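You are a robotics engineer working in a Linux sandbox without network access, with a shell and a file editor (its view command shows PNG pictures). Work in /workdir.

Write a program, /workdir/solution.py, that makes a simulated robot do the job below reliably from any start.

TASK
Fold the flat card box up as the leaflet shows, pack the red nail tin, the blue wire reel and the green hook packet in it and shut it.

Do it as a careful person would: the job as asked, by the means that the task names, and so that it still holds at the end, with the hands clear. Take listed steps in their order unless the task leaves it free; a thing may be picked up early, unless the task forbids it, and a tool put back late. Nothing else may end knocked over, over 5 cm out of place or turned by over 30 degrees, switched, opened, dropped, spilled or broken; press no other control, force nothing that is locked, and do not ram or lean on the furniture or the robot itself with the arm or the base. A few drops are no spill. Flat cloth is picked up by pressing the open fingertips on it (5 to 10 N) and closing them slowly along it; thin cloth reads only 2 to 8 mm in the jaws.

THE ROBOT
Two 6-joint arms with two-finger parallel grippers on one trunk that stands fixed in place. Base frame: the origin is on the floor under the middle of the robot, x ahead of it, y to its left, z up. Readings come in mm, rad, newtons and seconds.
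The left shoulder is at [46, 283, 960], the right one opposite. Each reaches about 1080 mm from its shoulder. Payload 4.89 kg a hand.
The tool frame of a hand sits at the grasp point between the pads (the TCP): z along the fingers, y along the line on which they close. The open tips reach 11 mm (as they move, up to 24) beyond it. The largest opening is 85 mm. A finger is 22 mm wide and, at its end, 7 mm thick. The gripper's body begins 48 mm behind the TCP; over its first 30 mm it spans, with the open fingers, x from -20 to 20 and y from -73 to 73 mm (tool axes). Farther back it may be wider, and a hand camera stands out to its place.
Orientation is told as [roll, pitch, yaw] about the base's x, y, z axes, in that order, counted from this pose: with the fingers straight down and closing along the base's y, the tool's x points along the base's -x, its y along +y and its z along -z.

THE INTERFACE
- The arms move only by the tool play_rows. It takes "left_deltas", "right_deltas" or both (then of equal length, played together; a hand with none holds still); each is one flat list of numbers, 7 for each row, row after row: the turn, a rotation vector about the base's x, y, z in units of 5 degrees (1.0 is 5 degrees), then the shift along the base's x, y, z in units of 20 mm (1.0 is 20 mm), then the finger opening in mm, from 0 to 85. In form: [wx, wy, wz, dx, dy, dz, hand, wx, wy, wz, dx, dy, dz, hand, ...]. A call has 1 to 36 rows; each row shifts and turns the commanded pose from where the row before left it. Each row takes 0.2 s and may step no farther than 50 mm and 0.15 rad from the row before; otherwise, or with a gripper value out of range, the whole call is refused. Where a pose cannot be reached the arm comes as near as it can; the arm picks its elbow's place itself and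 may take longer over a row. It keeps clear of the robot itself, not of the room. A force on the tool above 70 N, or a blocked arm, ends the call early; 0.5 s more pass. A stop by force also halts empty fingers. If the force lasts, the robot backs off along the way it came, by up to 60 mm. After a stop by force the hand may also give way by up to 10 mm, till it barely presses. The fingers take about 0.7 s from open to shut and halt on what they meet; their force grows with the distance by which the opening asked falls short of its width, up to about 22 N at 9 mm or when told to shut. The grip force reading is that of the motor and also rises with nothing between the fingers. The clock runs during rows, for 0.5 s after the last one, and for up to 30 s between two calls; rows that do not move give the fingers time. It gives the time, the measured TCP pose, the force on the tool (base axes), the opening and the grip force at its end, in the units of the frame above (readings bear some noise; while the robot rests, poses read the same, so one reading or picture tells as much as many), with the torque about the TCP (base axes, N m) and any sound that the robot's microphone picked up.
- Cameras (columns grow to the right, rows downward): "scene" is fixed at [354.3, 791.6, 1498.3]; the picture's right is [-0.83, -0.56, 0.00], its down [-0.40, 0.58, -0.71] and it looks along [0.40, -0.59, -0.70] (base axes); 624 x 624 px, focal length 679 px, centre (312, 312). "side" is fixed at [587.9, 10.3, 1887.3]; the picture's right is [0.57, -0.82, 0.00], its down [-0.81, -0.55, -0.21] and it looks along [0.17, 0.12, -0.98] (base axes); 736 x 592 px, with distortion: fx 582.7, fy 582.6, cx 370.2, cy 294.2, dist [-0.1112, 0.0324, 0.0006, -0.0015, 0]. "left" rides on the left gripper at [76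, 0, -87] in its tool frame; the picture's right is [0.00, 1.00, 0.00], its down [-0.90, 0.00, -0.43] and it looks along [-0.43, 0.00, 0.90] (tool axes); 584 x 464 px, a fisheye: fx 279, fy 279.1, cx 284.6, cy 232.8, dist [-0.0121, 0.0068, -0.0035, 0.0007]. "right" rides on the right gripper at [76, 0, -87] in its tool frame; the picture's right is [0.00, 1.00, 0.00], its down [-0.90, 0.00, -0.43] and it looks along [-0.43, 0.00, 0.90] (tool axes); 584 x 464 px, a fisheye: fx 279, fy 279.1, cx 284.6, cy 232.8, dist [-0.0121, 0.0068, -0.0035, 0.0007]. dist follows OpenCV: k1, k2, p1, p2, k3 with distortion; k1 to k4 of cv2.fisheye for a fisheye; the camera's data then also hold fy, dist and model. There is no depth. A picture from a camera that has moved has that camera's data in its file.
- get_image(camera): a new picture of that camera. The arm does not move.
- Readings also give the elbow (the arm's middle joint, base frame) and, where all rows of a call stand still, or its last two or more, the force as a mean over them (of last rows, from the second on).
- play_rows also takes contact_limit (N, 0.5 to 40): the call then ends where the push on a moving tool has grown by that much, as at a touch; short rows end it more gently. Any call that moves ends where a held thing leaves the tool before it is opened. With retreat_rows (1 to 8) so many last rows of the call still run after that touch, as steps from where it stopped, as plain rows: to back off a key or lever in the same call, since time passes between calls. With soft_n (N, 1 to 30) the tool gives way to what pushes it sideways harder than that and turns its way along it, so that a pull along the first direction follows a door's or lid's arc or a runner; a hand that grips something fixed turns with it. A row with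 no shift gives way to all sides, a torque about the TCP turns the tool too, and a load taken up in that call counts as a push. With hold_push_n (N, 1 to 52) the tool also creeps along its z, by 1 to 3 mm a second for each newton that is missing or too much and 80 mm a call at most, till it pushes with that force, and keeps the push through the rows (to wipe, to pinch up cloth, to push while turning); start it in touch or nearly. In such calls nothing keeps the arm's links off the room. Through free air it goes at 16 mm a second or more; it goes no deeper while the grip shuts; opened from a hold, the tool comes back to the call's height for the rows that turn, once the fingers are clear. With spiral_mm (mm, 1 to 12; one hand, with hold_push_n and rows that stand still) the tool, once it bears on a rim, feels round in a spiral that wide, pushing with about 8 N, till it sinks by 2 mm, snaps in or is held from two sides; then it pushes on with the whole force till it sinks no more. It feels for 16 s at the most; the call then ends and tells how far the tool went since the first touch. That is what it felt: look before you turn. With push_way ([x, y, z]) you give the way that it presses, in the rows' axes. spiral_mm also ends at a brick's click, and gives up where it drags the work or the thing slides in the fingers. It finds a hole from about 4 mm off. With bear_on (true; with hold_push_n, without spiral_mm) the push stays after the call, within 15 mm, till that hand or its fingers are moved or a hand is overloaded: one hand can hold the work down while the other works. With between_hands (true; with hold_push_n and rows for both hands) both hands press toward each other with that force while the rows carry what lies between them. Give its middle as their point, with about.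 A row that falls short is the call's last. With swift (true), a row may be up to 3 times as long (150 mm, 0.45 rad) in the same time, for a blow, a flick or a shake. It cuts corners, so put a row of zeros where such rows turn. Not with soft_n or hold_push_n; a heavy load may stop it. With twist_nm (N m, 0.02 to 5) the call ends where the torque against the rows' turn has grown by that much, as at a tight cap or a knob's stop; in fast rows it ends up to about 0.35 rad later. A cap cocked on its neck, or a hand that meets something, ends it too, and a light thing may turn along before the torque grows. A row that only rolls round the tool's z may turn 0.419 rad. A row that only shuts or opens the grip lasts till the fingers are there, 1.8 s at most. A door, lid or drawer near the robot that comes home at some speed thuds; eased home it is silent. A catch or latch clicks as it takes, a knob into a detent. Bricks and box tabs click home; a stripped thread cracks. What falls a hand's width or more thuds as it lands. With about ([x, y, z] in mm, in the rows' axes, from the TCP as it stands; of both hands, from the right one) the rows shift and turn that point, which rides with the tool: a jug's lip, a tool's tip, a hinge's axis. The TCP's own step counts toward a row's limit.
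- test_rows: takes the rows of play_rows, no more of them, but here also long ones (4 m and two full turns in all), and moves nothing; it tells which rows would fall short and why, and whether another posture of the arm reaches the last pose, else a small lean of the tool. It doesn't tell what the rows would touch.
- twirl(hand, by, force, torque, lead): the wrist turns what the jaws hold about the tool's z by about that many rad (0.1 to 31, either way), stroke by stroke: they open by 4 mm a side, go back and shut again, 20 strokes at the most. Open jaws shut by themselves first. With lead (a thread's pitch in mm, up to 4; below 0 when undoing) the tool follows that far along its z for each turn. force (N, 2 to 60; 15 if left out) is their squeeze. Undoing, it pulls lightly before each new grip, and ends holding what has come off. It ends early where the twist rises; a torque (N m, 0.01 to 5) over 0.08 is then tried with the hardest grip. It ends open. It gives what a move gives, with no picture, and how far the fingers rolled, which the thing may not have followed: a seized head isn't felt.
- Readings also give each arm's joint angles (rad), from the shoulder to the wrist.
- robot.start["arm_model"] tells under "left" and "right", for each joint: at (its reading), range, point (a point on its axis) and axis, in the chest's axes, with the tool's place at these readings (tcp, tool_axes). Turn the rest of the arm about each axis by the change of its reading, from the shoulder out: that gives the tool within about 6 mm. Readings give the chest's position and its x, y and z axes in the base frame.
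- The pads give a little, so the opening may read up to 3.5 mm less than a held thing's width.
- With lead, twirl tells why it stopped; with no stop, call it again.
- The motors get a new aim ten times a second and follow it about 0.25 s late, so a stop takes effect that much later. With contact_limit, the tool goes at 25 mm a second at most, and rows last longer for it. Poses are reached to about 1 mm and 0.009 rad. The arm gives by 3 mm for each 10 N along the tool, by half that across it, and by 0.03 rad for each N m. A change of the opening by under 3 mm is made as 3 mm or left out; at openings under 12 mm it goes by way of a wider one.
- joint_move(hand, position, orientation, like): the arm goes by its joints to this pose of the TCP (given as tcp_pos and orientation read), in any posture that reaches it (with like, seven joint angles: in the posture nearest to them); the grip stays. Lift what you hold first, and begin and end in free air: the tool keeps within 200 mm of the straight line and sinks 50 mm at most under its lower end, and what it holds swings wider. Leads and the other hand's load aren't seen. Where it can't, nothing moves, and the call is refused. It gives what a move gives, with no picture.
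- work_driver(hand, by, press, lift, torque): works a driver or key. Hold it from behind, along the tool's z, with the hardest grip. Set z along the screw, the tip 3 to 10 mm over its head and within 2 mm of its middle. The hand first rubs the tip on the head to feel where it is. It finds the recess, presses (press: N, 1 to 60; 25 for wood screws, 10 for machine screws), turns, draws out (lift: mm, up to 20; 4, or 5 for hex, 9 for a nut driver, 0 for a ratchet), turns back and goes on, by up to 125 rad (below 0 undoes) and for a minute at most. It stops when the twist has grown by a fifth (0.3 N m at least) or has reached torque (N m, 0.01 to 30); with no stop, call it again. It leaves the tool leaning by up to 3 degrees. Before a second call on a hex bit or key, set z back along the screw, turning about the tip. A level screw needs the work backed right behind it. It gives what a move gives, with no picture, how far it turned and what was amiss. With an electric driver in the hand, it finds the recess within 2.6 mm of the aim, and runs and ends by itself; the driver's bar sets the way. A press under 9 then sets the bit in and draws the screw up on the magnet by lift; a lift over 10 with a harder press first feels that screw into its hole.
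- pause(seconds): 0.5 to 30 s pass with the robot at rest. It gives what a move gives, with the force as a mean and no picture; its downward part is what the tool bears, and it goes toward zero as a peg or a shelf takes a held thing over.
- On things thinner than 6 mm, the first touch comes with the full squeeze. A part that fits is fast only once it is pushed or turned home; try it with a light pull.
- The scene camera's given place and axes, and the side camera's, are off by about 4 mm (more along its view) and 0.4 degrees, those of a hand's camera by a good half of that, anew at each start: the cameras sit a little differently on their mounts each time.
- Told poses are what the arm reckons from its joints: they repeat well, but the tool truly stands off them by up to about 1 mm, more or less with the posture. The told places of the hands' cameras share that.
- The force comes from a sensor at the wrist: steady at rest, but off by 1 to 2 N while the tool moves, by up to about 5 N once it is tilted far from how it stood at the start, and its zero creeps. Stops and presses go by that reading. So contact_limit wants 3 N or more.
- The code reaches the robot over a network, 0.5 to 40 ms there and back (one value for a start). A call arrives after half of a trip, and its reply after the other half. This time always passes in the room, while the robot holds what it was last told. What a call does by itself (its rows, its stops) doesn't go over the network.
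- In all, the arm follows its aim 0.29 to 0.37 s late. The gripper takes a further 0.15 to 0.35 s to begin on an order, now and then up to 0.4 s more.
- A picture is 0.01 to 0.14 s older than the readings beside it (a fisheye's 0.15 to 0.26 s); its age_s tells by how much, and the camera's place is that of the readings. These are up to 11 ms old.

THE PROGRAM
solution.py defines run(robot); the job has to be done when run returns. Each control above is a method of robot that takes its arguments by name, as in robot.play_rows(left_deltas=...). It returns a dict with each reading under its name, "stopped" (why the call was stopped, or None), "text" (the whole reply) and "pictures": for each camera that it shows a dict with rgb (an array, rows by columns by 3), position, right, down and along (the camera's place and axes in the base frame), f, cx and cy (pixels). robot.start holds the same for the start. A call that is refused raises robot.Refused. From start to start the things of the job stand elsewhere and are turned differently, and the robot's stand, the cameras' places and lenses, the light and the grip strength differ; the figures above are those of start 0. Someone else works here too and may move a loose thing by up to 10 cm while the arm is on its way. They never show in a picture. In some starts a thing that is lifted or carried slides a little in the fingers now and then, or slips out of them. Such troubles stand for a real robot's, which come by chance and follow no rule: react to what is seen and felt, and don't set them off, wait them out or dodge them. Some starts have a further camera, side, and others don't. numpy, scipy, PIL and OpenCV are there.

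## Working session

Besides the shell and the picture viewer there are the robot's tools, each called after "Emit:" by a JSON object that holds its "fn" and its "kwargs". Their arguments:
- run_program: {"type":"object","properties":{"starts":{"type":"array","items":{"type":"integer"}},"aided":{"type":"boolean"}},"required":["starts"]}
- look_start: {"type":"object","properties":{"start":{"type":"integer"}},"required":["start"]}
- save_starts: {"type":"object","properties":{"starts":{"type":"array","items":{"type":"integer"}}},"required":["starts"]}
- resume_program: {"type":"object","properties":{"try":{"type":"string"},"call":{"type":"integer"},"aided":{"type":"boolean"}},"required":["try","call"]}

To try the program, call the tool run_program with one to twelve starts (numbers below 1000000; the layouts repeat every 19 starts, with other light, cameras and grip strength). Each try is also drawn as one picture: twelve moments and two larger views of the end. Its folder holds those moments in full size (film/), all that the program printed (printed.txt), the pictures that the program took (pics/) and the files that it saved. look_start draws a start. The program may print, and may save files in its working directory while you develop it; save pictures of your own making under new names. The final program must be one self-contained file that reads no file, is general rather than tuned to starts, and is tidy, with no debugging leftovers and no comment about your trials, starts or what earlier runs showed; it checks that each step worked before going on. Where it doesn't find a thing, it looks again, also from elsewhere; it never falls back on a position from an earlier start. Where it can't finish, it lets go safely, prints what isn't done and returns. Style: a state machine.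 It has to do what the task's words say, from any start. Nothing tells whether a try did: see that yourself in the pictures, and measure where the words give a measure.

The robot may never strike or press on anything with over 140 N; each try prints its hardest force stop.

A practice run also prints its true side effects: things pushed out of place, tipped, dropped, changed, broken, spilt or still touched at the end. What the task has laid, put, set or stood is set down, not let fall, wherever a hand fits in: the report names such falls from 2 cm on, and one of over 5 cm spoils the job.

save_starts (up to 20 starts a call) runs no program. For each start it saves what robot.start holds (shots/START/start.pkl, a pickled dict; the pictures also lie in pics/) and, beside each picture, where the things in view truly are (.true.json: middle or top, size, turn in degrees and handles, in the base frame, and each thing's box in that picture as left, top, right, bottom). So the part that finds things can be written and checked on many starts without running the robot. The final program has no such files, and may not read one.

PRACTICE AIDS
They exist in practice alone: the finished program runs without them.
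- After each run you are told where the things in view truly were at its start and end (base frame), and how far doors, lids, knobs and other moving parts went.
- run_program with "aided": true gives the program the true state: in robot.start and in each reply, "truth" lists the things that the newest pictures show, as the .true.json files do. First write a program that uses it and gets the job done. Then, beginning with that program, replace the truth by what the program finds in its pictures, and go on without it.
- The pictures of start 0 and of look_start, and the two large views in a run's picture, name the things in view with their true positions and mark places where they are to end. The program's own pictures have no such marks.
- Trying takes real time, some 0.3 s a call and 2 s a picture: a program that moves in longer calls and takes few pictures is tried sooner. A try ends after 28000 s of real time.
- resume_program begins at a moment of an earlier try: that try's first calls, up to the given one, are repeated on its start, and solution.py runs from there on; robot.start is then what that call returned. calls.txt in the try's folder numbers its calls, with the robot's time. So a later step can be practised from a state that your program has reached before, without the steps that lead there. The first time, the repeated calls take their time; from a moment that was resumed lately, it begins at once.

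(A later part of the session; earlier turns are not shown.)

Emit:
{"fn": "run_program", "kwargs": {"starts": [100,101,102,103,104,105]}}

```text
start 100: the program ran to its end; ended at 830 s after 326 calls; force stops 0; side effects: none; picture: runs/052_start100/film.png
truly, at the start (base frame, mm): flat card box middle [793.0, -33.0, 741.0], turned -2.0 degrees; red nail tin middle [762.0, -495.0, 751.0], turned -174.0 degrees; flat card box inside top [793.0, -31.0, 743.0], turned -2.0 degrees; blue wire reel middle [742.0, -347.0, 751.0], turned -79.0 degrees; green hook packet middle [732.0, 471.0, 751.0], turned -25.0 degrees; flat card box left lid wing middle [685.0, 207.0, 741.0], turned to 0.0 degrees (shut 90.0, open 0.0); flat card box left back ear middle [670.0, 90.0, 741.0], turned to 0.0 degrees (shut 90.0, open 0.0); flat card box lid middle [802.0, 198.0, 741.0], turned to 0.0 degrees (shut 90.0, open 0.0); flat card box lid flap middle [807.0, 307.0, 741.0], turned to 0.0 degrees (shut 90.0, open 0.0); flat card box left front ear middle [660.0, -145.0, 741.0], turned to -0.0 degrees (shut 90.0, open 0.0); flat card box inner wall middle [786.0, -210.0, 741.0], turned to -0.0 degrees (shut 90.0, open 0.0); flat card box wall top middle [787.0, -181.0, 741.0], turned to -0.0 degrees (shut 90.0, open 0.0); flat card box back wall middle [798.0, 85.0, 741.0], turned to -0.0 degrees (shut 90.0, open 0.0); flat card box front wall middle [788.0, -151.0, 741.0], turned to -0.0 degrees (shut 90.0, open 0.0); flat card box left side middle [665.0, -28.0, 741.0], turned to -0.0 degrees (shut 90.0, open 0.0); flat card box right lid wing middle [920.0, 197.0, 741.0], turned to 0.0 degrees (shut 90.0, open 0.0)
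truly, at the end (base frame, mm): flat card box middle [773.0, -28.0, 741.0], turned -1.0 degrees; red nail tin middle [720.0, -35.0, 754.0], turned -173.0 degrees; flat card box inside top [773.0, -26.0, 743.0], turned -1.0 degrees; blue wire reel middle [828.0, -38.0, 754.0], turned -79.0 degrees; green hook packet middle [773.0, 15.0, 754.0], turned 0.0 degrees; flat card box wall top middle [772.0, -117.0, 795.0], turned to 88.7 degrees (shut 90.0, open 0.0); flat card box left front ear middle [700.0, -116.0, 768.0], turned to 89.6 degrees (shut 90.0, open 0.0); flat card box front wall middle [772.0, -120.0, 768.0], turned to 89.5 degrees (shut 90.0, open 0.0); flat card box inner wall middle [772.0, -113.0, 769.0], turned to 90.5 degrees (shut 90.0, open 0.0); flat card box lid flap middle [772.0, -108.0, 772.0], turned to 87.3 degrees (shut 90.0, open 0.0); flat card box right front ear middle [845.0, -117.0, 768.0], turned to 89.6 degrees (shut 90.0, open 0.0); flat card box left back ear middle [702.0, 61.0, 768.0], turned to 89.5 degrees (shut 90.0, open 0.0); flat card box back wall middle [774.0, 65.0, 768.0], turned to 87.6 degrees (shut 90.0, open 0.0); flat card box right back ear middle [847.0, 60.0, 768.0], turned to 89.5 degrees (shut 90.0, open 0.0); flat card box lid middle [773.0, -21.0, 794.0], turned to 92.4 degrees (shut 90.0, open 0.0); flat card box left lid wing middle [678.0, -23.0, 774.0], turned to 94.1 degrees (shut 90.0, open 0.0)
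truly, parts that move: flat card box left lid wing turns from 90 (shut) to 0 (open) degrees: 0 at the start, 0 to 158.5 on the way, 94.1 at the end; flat card box left back ear turns from 90 (shut) to 0 (open) degrees: 0 at the start, -28 to 156.1 on the way, 89.5 at the end; flat card box lid turns from 90 (shut) to 0 (open) degrees: 0 at the start, -0.8 to 92.4 on the way, 92.4 at the end; flat card box lid flap turns from 90 (shut) to 0 (open) degrees: 0 at the start, 0 to 123.3 on the way, 87.3 at the end; flat card box left front ear turns from 90 (shut) to 0 (open) degrees: -0 at the start, -28 to 154 on the way, 89.6 at the end; flat card box inner wall turns from 90 (shut) to 0 (open) degrees: -0 at the start, -0 to 107.8 on the way, 90.5 at the end; flat card box wall top turns from 90 (shut) to 0 (open) degrees: -0 at the start, -0 to 97.8 on the way, 88.7 at the end; flat card box back wall turns from 90 (shut) to 0 (open) degrees: -0 at the start, -0.1 to 90.5 on the way, 87.6 at the end
The box is folded, packed and shut.

start 101: the program ran to its end; ended at 810 s after 312 calls; force stops 0; side effects: none; picture: runs/052_start101/film.png
truly, at the start (base frame, mm): flat card box middle [833.0, -89.0, 741.0], turned 8.0 degrees; red nail tin middle [749.0, -340.0, 751.0], turned -58.0 degrees; flat card box inside top [833.0, -87.0, 743.0], turned 8.0 degrees; blue wire reel middle [848.0, -366.0, 751.0], turned -165.0 degrees; green hook packet middle [776.0, 469.0, 751.0], turned 116.0 degrees; flat card box left lid wing middle [683.0, 127.0, 741.0], turned to 0.0 degrees (shut 90.0, open 0.0); flat card box left back ear middle [690.0, 9.0, 741.0], turned to 0.0 degrees (shut 90.0, open 0.0); flat card box left front ear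 middle [723.0, -223.0, 741.0], turned to -0.0 degrees (shut 90.0, open 0.0); flat card box lid flap middle [785.0, 247.0, 741.0], turned to 0.0 degrees (shut 90.0, open 0.0); flat card box lid middle [800.0, 140.0, 741.0], turned to 0.0 degrees (shut 90.0, open 0.0); flat card box left side middle [707.0, -107.0, 741.0], turned to 0.0 degrees (shut 90.0, open 0.0); flat card box back wall middle [817.0, 28.0, 741.0], turned to -0.0 degrees (shut 90.0, open 0.0); flat card box wall top middle [855.0, -236.0, 741.0], turned to -0.0 degrees (shut 90.0, open 0.0); flat card box inner wall middle [859.0, -265.0, 741.0], turned to -0.0 degrees (shut 90.0, open 0.0); flat card box front wall middle [850.0, -206.0, 741.0], turned to -0.0 degrees (shut 90.0, open 0.0)
truly, at the end (base frame, mm): flat card box middle [774.0, -33.0, 741.0], turned 0.0 degrees; red nail tin middle [720.0, -41.0, 754.0], turned -57.0 degrees; flat card box inside top [774.0, -31.0, 743.0], turned 0.0 degrees; blue wire reel middle [828.0, -40.0, 754.0], turned -166.0 degrees; green hook packet middle [769.0, 14.0, 754.0], turned 180.0 degrees; flat card box wall top middle [773.0, -122.0, 795.0], turned to 88.6 degrees (shut 90.0, open 0.0); flat card box left front ear middle [701.0, -121.0, 768.0], turned to 89.6 degrees (shut 90.0, open 0.0); flat card box front wall middle [773.0, -125.0, 768.0], turned to 89.5 degrees (shut 90.0, open 0.0); flat card box inner wall middle [773.0, -118.0, 769.0], turned to 90.6 degrees (shut 90.0, open 0.0); flat card box lid flap middle [773.0, -113.0, 773.0], turned to 87.5 degrees (shut 90.0, open 0.0); flat card box right front ear middle [846.0, -122.0, 768.0], turned to 89.6 degrees (shut 90.0, open 0.0); flat card box back wall middle [774.0, 60.0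, 768.0], turned to 87.6 degrees (shut 90.0, open 0.0); flat card box left back ear middle [701.0, 55.0, 768.0], turned to 89.5 degrees (shut 90.0, open 0.0); flat card box lid middle [774.0, -26.0, 795.0], turned to 92.3 degrees (shut 90.0, open 0.0); flat card box right back ear middle [846.0, 55.0, 768.0], turned to 89.4 degrees (shut 90.0, open 0.0); flat card box left lid wing middle [679.0, -29.0, 774.0], turned to 96.1 degrees (shut 90.0, open 0.0)
truly, parts that move: flat card box left lid wing turns from 90 (shut) to 0 (open) degrees: 0 at the start, 0 to 161.6 on the way, 96.1 at the end; flat card box left back ear turns from 90 (shut) to 0 (open) degrees: 0 at the start, -27.9 to 156.1 on the way, 89.5 at the end; flat card box left front ear turns from 90 (shut) to 0 (open) degrees: -0 at the start, -27.9 to 155.4 on the way, 89.6 at the end; flat card box lid flap turns from 90 (shut) to 0 (open) degrees: 0 at the start, 0 to 124.1 on the way, 87.5 at the end; flat card box lid turns from 90 (shut) to 0 (open) degrees: 0 at the start, -0.7 to 92.3 on the way, 92.3 at the end; flat card box left side turns from 90 (shut) to 0 (open) degrees: 0 at the start, 0 to 146.8 on the way, 89.5 at the end; flat card box back wall turns from 90 (shut) to 0 (open) degrees: -0 at the start, -0.1 to 90.5 on the way, 87.6 at the end; flat card box wall top turns from 90 (shut) to 0 (open) degrees: -0 at the start, -0 to 97.8 on the way, 88.6 at the end
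The box is folded, packed and shut.

start 102: the program ran to its end; ended at 829 s after 336 calls; force stops 0; side effects: none; picture: runs/052_start102/film.png
truly, at the start (base frame, mm): flat card box middle [832.0, -87.0, 741.0], turned 6.0 degrees; red nail tin middle [709.0, -375.0, 751.0], turned 84.0 degrees; flat card box inside top [832.0, -85.0, 743.0], turned 6.0 degrees; blue wire reel middle [905.0, -355.0, 751.0], turned 117.0 degrees; green hook packet middle [744.0, 398.0, 751.0], turned -119.0 degrees; flat card box left lid wing middle [690.0, 134.0, 741.0], turned to 0.0 degrees (shut 90.0, open 0.0); flat card box left back ear middle [692.0, 17.0, 741.0], turned to 0.0 degrees (shut 90.0, open 0.0); flat card box lid middle [808.0, 143.0, 741.0], turned to 0.0 degrees (shut 90.0, open 0.0); flat card box lid flap middle [796.0, 251.0, 741.0], turned to 0.0 degrees (shut 90.0, open 0.0); flat card box left front ear middle [717.0, -217.0, 741.0], turned to -0.0 degrees (shut 90.0, open 0.0); flat card box left side middle [704.0, -100.0, 741.0], turned to 0.0 degrees (shut 90.0, open 0.0); flat card box back wall middle [820.0, 31.0, 741.0], turned to -0.0 degrees (shut 90.0, open 0.0); flat card box inner wall middle [850.0, -263.0, 741.0], turned to -0.0 degrees (shut 90.0, open 0.0); flat card box wall top middle [847.0, -234.0, 741.0], turned to -0.0 degrees (shut 90.0, open 0.0); flat card box front wall middle [844.0, -204.0, 741.0], turned to -0.0 degrees (shut 90.0, open 0.0)
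truly, at the end (base frame, mm): flat card box middle [773.0, -33.0, 741.0], turned -2.0 degrees; red nail tin middle [720.0, -39.0, 754.0], turned 85.0 degrees; flat card box inside top [773.0, -32.0, 743.0], turned -2.0 degrees; blue wire reel middle [829.0, -45.0, 754.0], turned 118.0 degrees; green hook packet middle [767.0, 13.0, 754.0], turned 178.0 degrees; flat card box wall top middle [771.0, -122.0, 795.0], turned to 87.3 degrees (shut 90.0, open 0.0); flat card box front wall middle [771.0, -125.0, 768.0], turned to 89.5 degrees (shut 90.0, open 0.0); flat card box left front ear middle [699.0, -120.0, 768.0], turned to 89.6 degrees (shut 90.0, open 0.0); flat card box inner wall middle [771.0, -118.0, 769.0], turned to 91.9 degrees (shut 90.0, open 0.0); flat card box lid flap middle [771.0, -113.0, 772.0], turned to 87.3 degrees (shut 90.0, open 0.0); flat card box right front ear middle [843.0, -124.0, 768.0], turned to 89.6 degrees (shut 90.0, open 0.0); flat card box left back ear middle [703.0, 57.0, 768.0], turned to 89.5 degrees (shut 90.0, open 0.0); flat card box back wall middle [776.0, 59.0, 768.0], turned to 87.6 degrees (shut 90.0, open 0.0); flat card box lid middle [773.0, -26.0, 794.0], turned to 92.5 degrees (shut 90.0, open 0.0); flat card box right back ear middle [848.0, 53.0, 768.0], turned to 89.5 degrees (shut 90.0, open 0.0); flat card box left lid wing middle [678.0, -27.0, 774.0], turned to 95.7 degrees (shut 90.0, open 0.0)
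truly, parts that move: flat card box left lid wing turns from 90 (shut) to 0 (open) degrees: 0 at the start, 0 to 160.9 on the way, 95.7 at the end; flat card box left back ear turns from 90 (shut) to 0 (open) degrees: 0 at the start, -36.1 to 155.7 on the way, 89.5 at the end; flat card box lid turns from 90 (shut) to 0 (open) degrees: 0 at the start, -0.7 to 92.5 on the way, 92.5 at the end; flat card box lid flap turns from 90 (shut) to 0 (open) degrees: 0 at the start, 0 to 123.5 on the way, 87.3 at the end; flat card box left front ear turns from 90 (shut) to 0 (open) degrees: -0 at the start, -36.1 to 154.7 on the way, 89.6 at the end; flat card box left side turns from 90 (shut) to 0 (open) degrees: 0 at the start, 0 to 148.6 on the way, 89.6 at the end; flat card box back wall turns from 90 (shut) to 0 (open) degrees: -0 at the start, -0.1 to 90.5 on the way, 87.6 at the end; flat card box inner wall turns from 90 (shut) to 0 (open) degrees: -0 at the start, -0 to 105.7 on the way, 91.9 at the end
Setback at clear: the green hook packet is not between the fingers.
The box is folded, packed and shut.

start 103: the program ran to its end; ended at 803 s after 324 calls; force stops 0; side effects: none; picture: runs/052_start103/film.png
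truly, at the start (base frame, mm): flat card box middle [810.0, 168.0, 741.0], turned -16.0 degrees; red nail tin middle [668.0, -449.0, 751.0], turned -114.0 degrees; flat card box inside top [810.0, 170.0, 743.0], turned -16.0 degrees; blue wire reel middle [888.0, -247.0, 751.0], turned -129.0 degrees; green hook packet middle [652.0, 385.0, 751.0], turned 148.0 degrees; flat card box left back ear middle [720.0, 317.0, 741.0], turned to 0.0 degrees (shut 90.0, open 0.0); flat card box left side middle [687.0, 204.0, 741.0], turned to 0.0 degrees (shut 90.0, open 0.0); flat card box inner wall middle [761.0, -2.0, 741.0], turned to -0.0 degrees (shut 90.0, open 0.0); flat card box left lid wing middle [762.0, 426.0, 741.0], turned to 0.0 degrees (shut 90.0, open 0.0); flat card box wall top middle [769.0, 26.0, 741.0], turned to -0.0 degrees (shut 90.0, open 0.0); flat card box left front ear middle [654.0, 91.0, 741.0], turned to -0.0 degrees (shut 90.0, open 0.0); flat card box front wall middle [777.0, 54.0, 741.0], turned to -0.0 degrees (shut 90.0, open 0.0); flat card box back wall middle [843.0, 282.0, 741.0], turned to -0.0 degrees (shut 90.0, open 0.0); flat card box lid middle [874.0, 390.0, 741.0], turned to 0.0 degrees (shut 90.0, open 0.0); flat card box right front ear middle [900.0, 20.0, 741.0], turned to -0.0 degrees (shut 90.0, open 0.0)
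truly, at the end (base frame, mm): flat card box middle [723.0, -23.0, 741.0], turned 0.0 degrees; red nail tin middle [670.0, -32.0, 754.0], turned -114.0 degrees; flat card box inside top [723.0, -21.0, 743.0], turned 0.0 degrees; blue wire reel middle [776.0, -35.0, 754.0], turned -128.0 degrees; green hook packet middle [720.0, 23.0, 754.0], turned -179.0 degrees; flat card box wall top middle [723.0, -112.0, 795.0], turned to 85.7 degrees (shut 90.0, open 0.0); flat card box front wall middle [723.0, -115.0, 768.0], turned to 89.5 degrees (shut 90.0, open 0.0); flat card box inner wall middle [723.0, -108.0, 769.0], turned to 93.5 degrees (shut 90.0, open 0.0); flat card box lid flap middle [723.0, -103.0, 772.0], turned to 87.3 degrees (shut 90.0, open 0.0); flat card box left front ear middle [651.0, -112.0, 768.0], turned to 89.6 degrees (shut 90.0, open 0.0); flat card box right front ear middle [795.0, -111.0, 768.0], turned to 89.6 degrees (shut 90.0, open 0.0); flat card box back wall middle [722.0, 70.0, 768.0], turned to 87.6 degrees (shut 90.0, open 0.0); flat card box left back ear middle [650.0, 65.0, 768.0], turned to 89.5 degrees (shut 90.0, open 0.0); flat card box right back ear middle [795.0, 66.0, 768.0], turned to 89.5 degrees (shut 90.0, open 0.0); flat card box lid middle [723.0, -16.0, 794.0], turned to 92.5 degrees (shut 90.0, open 0.0); flat card box left lid wing middle [628.0, -20.0, 774.0], turned to 95.7 degrees (shut 90.0, open 0.0)
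truly, parts that move: flat card box left back ear turns from 90 (shut) to 0 (open) degrees: 0 at the start, -29.3 to 155.4 on the way, 89.5 at the end; flat card box left side turns from 90 (shut) to 0 (open) degrees: 0 at the start, 0 to 147.2 on the way, 89.6 at the end; flat card box inner wall turns from 90 (shut) to 0 (open) degrees: -0 at the start, -0 to 108.7 on the way, 93.5 at the end; flat card box left lid wing turns from 90 (shut) to 0 (open) degrees: 0 at the start, 0 to 160.9 on the way, 95.7 at the end; flat card box wall top turns from 90 (shut) to 0 (open) degrees: -0 at the start, -0 to 97.9 on the way, 85.7 at the end; flat card box left front ear turns from 90 (shut) to 0 (open) degrees: -0 at the start, -29.4 to 155.8 on the way, 89.6 at the end; flat card box front wall turns from 90 (shut) to 0 (open) degrees: -0 at the start, -0 to 90.5 on the way, 89.5 at the end; flat card box back wall turns from 90 (shut) to 0 (open) degrees: -0 at the start, -0.1 to 90.5 on the way, 87.6 at the end
The box is folded, packed and shut.

start 104: the program ran to its end; ended at 806 s after 326 calls; force stops 0; side effects: none; picture: runs/052_start104/film.png
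truly, at the start (base frame, mm): flat card box middle [774.0, 40.0, 741.0], turned -6.0 degrees; red nail tin middle [856.0, -370.0, 751.0], turned 110.0 degrees; flat card box inside top [774.0, 42.0, 743.0], turned -6.0 degrees; blue wire reel middle [847.0, -237.0, 751.0], turned 1.0 degrees; green hook packet middle [840.0, 481.0, 751.0], turned -12.0 degrees; flat card box left front ear middle [634.0, -63.0, 741.0], turned to -0.0 degrees (shut 90.0, open 0.0); flat card box inner wall middle [755.0, -136.0, 741.0], turned to -0.0 degrees (shut 90.0, open 0.0); flat card box left back ear middle [660.0, 171.0, 741.0], turned to 0.0 degrees (shut 90.0, open 0.0); flat card box left lid wing middle [683.0, 286.0, 741.0], turned to 0.0 degrees (shut 90.0, open 0.0); flat card box wall top middle [758.0, -107.0, 741.0], turned to -0.0 degrees (shut 90.0, open 0.0); flat card box front wall middle [761.0, -77.0, 741.0], turned to -0.0 degrees (shut 90.0, open 0.0); flat card box left side middle [647.0, 54.0, 741.0], turned to 0.0 degrees (shut 90.0, open 0.0); flat card box back wall middle [787.0, 158.0, 741.0], turned to -0.0 degrees (shut 90.0, open 0.0); flat card box lid middle [800.0, 270.0, 741.0], turned to 0.0 degrees (shut 90.0, open 0.0); flat card box right front ear middle [889.0, -91.0, 741.0], turned to -0.0 degrees (shut 90.0, open 0.0)
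truly, at the end (base frame, mm): flat card box middle [724.0, -24.0, 741.0], turned 0.0 degrees; red nail tin middle [673.0, -38.0, 754.0], turned 110.0 degrees; flat card box inside top [724.0, -22.0, 743.0], turned 0.0 degrees; blue wire reel middle [776.0, -36.0, 754.0], turned 2.0 degrees; green hook packet middle [723.0, 21.0, 754.0], turned 0.0 degrees; flat card box wall top middle [723.0, -113.0, 795.0], turned to 86.0 degrees (shut 90.0, open 0.0); flat card box front wall middle [723.0, -116.0, 768.0], turned to 89.5 degrees (shut 90.0, open 0.0); flat card box inner wall middle [723.0, -109.0, 769.0], turned to 93.2 degrees (shut 90.0, open 0.0); flat card box lid flap middle [723.0, -104.0, 772.0], turned to 87.4 degrees (shut 90.0, open 0.0); flat card box left front ear middle [651.0, -112.0, 768.0], turned to 89.6 degrees (shut 90.0, open 0.0); flat card box right front ear middle [796.0, -113.0, 768.0], turned to 89.6 degrees (shut 90.0, open 0.0); flat card box back wall middle [724.0, 69.0, 768.0], turned to 87.6 degrees (shut 90.0, open 0.0); flat card box left back ear middle [652.0, 65.0, 768.0], turned to 89.5 degrees (shut 90.0, open 0.0); flat card box right back ear middle [796.0, 64.0, 768.0], turned to 89.5 degrees (shut 90.0, open 0.0); flat card box lid middle [724.0, -17.0, 794.0], turned to 92.4 degrees (shut 90.0, open 0.0); flat card box left lid wing middle [629.0, -20.0, 774.0], turned to 95.9 degrees (shut 90.0, open 0.0)
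truly, parts that move: flat card box left front ear turns from 90 (shut) to 0 (open) degrees: -0 at the start, -40.6 to 155.6 on the way, 89.6 at the end; flat card box inner wall turns from 90 (shut) to 0 (open) degrees: -0 at the start, -0 to 108.9 on the way, 93.2 at the end; flat card box left back ear turns from 90 (shut) to 0 (open) degrees: 0 at the start, -40.5 to 155.6 on the way, 89.5 at the end; flat card box left lid wing turns from 90 (shut) to 0 (open) degrees: 0 at the start, 0 to 161.1 on the way, 95.9 at the end; flat card box wall top turns from 90 (shut) to 0 (open) degrees: -0 at the start, -0 to 97.9 on the way, 86 at the end; flat card box front wall turns from 90 (shut) to 0 (open) degrees: -0 at the start, -0 to 90.5 on the way, 89.5 at the end; flat card box left side turns from 90 (shut) to 0 (open) degrees: 0 at the start, 0 to 149.7 on the way, 89.9 at the end; flat card box back wall turns from 90 (shut) to 0 (open) degrees: -0 at the start, -0.1 to 90.5 on the way, 87.6 at the end
The box is folded, packed and shut.

start 105: the program ran to its end; ended at 842 s after 336 calls; force stops 0; side effects: none; picture: runs/052_start105/film.png
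truly, at the start (base frame, mm): flat card box middle [799.0, -44.0, 741.0], turned 18.0 degrees; red nail tin middle [729.0, -366.0, 751.0], turned 173.0 degrees; flat card box inside top [798.0, -43.0, 743.0], turned 18.0 degrees; blue wire reel middle [819.0, -351.0, 751.0], turned 20.0 degrees; green hook packet middle [822.0, 359.0, 751.0], turned -58.0 degrees; flat card box left lid wing middle [614.0, 143.0, 741.0], turned to 0.0 degrees (shut 90.0, open 0.0); flat card box left back ear middle [641.0, 28.0, 741.0], turned to 0.0 degrees (shut 90.0, open 0.0); flat card box lid middle [727.0, 176.0, 741.0], turned to 0.0 degrees (shut 90.0, open 0.0); flat card box lid flap middle [694.0, 279.0, 741.0], turned to 0.0 degrees (shut 90.0, open 0.0); flat card box back wall middle [762.0, 68.0, 741.0], turned to -0.0 degrees (shut 90.0, open 0.0); flat card box left side middle [677.0, -84.0, 741.0], turned to 0.0 degrees (shut 90.0, open 0.0); flat card box left front ear middle [713.0, -195.0, 741.0], turned to -0.0 degrees (shut 90.0, open 0.0); flat card box right lid wing middle [838.0, 215.0, 741.0], turned to 0.0 degrees (shut 90.0, open 0.0); flat card box inner wall middle [853.0, -213.0, 741.0], turned to -0.0 degrees (shut 90.0, open 0.0); flat card box wall top middle [844.0, -185.0, 741.0], turned to -0.0 degrees (shut 90.0, open 0.0); flat card box right back ear middle [884.0, 107.0, 741.0], turned to 0.0 degrees (shut 90.0, open 0.0)
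truly, at the end (base frame, mm): flat card box middle [724.0, -28.0, 741.0], turned 1.0 degrees; red nail tin middle [670.0, -39.0, 754.0], turned 173.0 degrees; flat card box inside top [724.0, -26.0, 743.0], turned 1.0 degrees; blue wire reel middle [780.0, -38.0, 754.0], turned 21.0 degrees; green hook packet middle [717.0, 19.0, 754.0], turned 1.0 degrees; flat card box wall top middle [725.0, -117.0, 795.0], turned to 87.2 degrees (shut 90.0, open 0.0); flat card box front wall middle [725.0, -120.0, 768.0], turned to 89.5 degrees (shut 90.0, open 0.0); flat card box inner wall middle [725.0, -113.0, 769.0], turned to 92.0 degrees (shut 90.0, open 0.0); flat card box lid flap middle [725.0, -108.0, 773.0], turned to 87.5 degrees (shut 90.0, open 0.0); flat card box left front ear middle [653.0, -118.0, 768.0], turned to 89.6 degrees (shut 90.0, open 0.0); flat card box right front ear middle [797.0, -115.0, 768.0], turned to 89.6 degrees (shut 90.0, open 0.0); flat card box back wall middle [723.0, 65.0, 768.0], turned to 87.6 degrees (shut 90.0, open 0.0); flat card box right back ear middle [795.0, 61.0, 768.0], turned to 89.5 degrees (shut 90.0, open 0.0); flat card box left back ear middle [650.0, 59.0, 768.0], turned to 89.4 degrees (shut 90.0, open 0.0); flat card box lid middle [724.0, -21.0, 795.0], turned to 92.2 degrees (shut 90.0, open 0.0); flat card box left lid wing middle [629.0, -26.0, 774.0], turned to 94.5 degrees (shut 90.0, open 0.0)
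truly, parts that move: flat card box left lid wing turns from 90 (shut) to 0 (open) degrees: 0 at the start, 0 to 159 on the way, 94.5 at the end; flat card box left back ear turns from 90 (shut) to 0 (open) degrees: 0 at the start, -35.9 to 156.3 on the way, 89.4 at the end; flat card box lid turns from 90 (shut) to 0 (open) degrees: 0 at the start, -0.7 to 92.2 on the way, 92.2 at the end; flat card box lid flap turns from 90 (shut) to 0 (open) degrees: 0 at the start, 0 to 122.8 on the way, 87.5 at the end; flat card box back wall turns from 90 (shut) to 0 (open) degrees: -0 at the start, -0.2 to 90.5 on the way, 87.6 at the end; flat card box left side turns from 90 (shut) to 0 (open) degrees: 0 at the start, 0 to 148.6 on the way, 89.3 at the end; flat card box left front ear turns from 90 (shut) to 0 (open) degrees: -0 at the start, -36 to 154.6 on the way, 89.6 at the end; flat card box right lid wing turns from 90 (shut) to 0 (open) degrees: 0 at the start, 0 to 164.2 on the way, 97.7 at the end
Setback at clear: the green hook packet is not between the fingers.
The box is folded, packed and shut.
```

```bash
cd /workdir && cmp solution.py dev/final_v1.py && echo same && wc -l solution.py && ls runs | tail -15
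```

```text
same
1503 solution.py
045_start17
045_start18
045_start23
046_start18
047_start18
048_start18
049_start18
050_start18
051_start18
052_start100
052_start101
052_start102
052_start103
052_start104
052_start105
```

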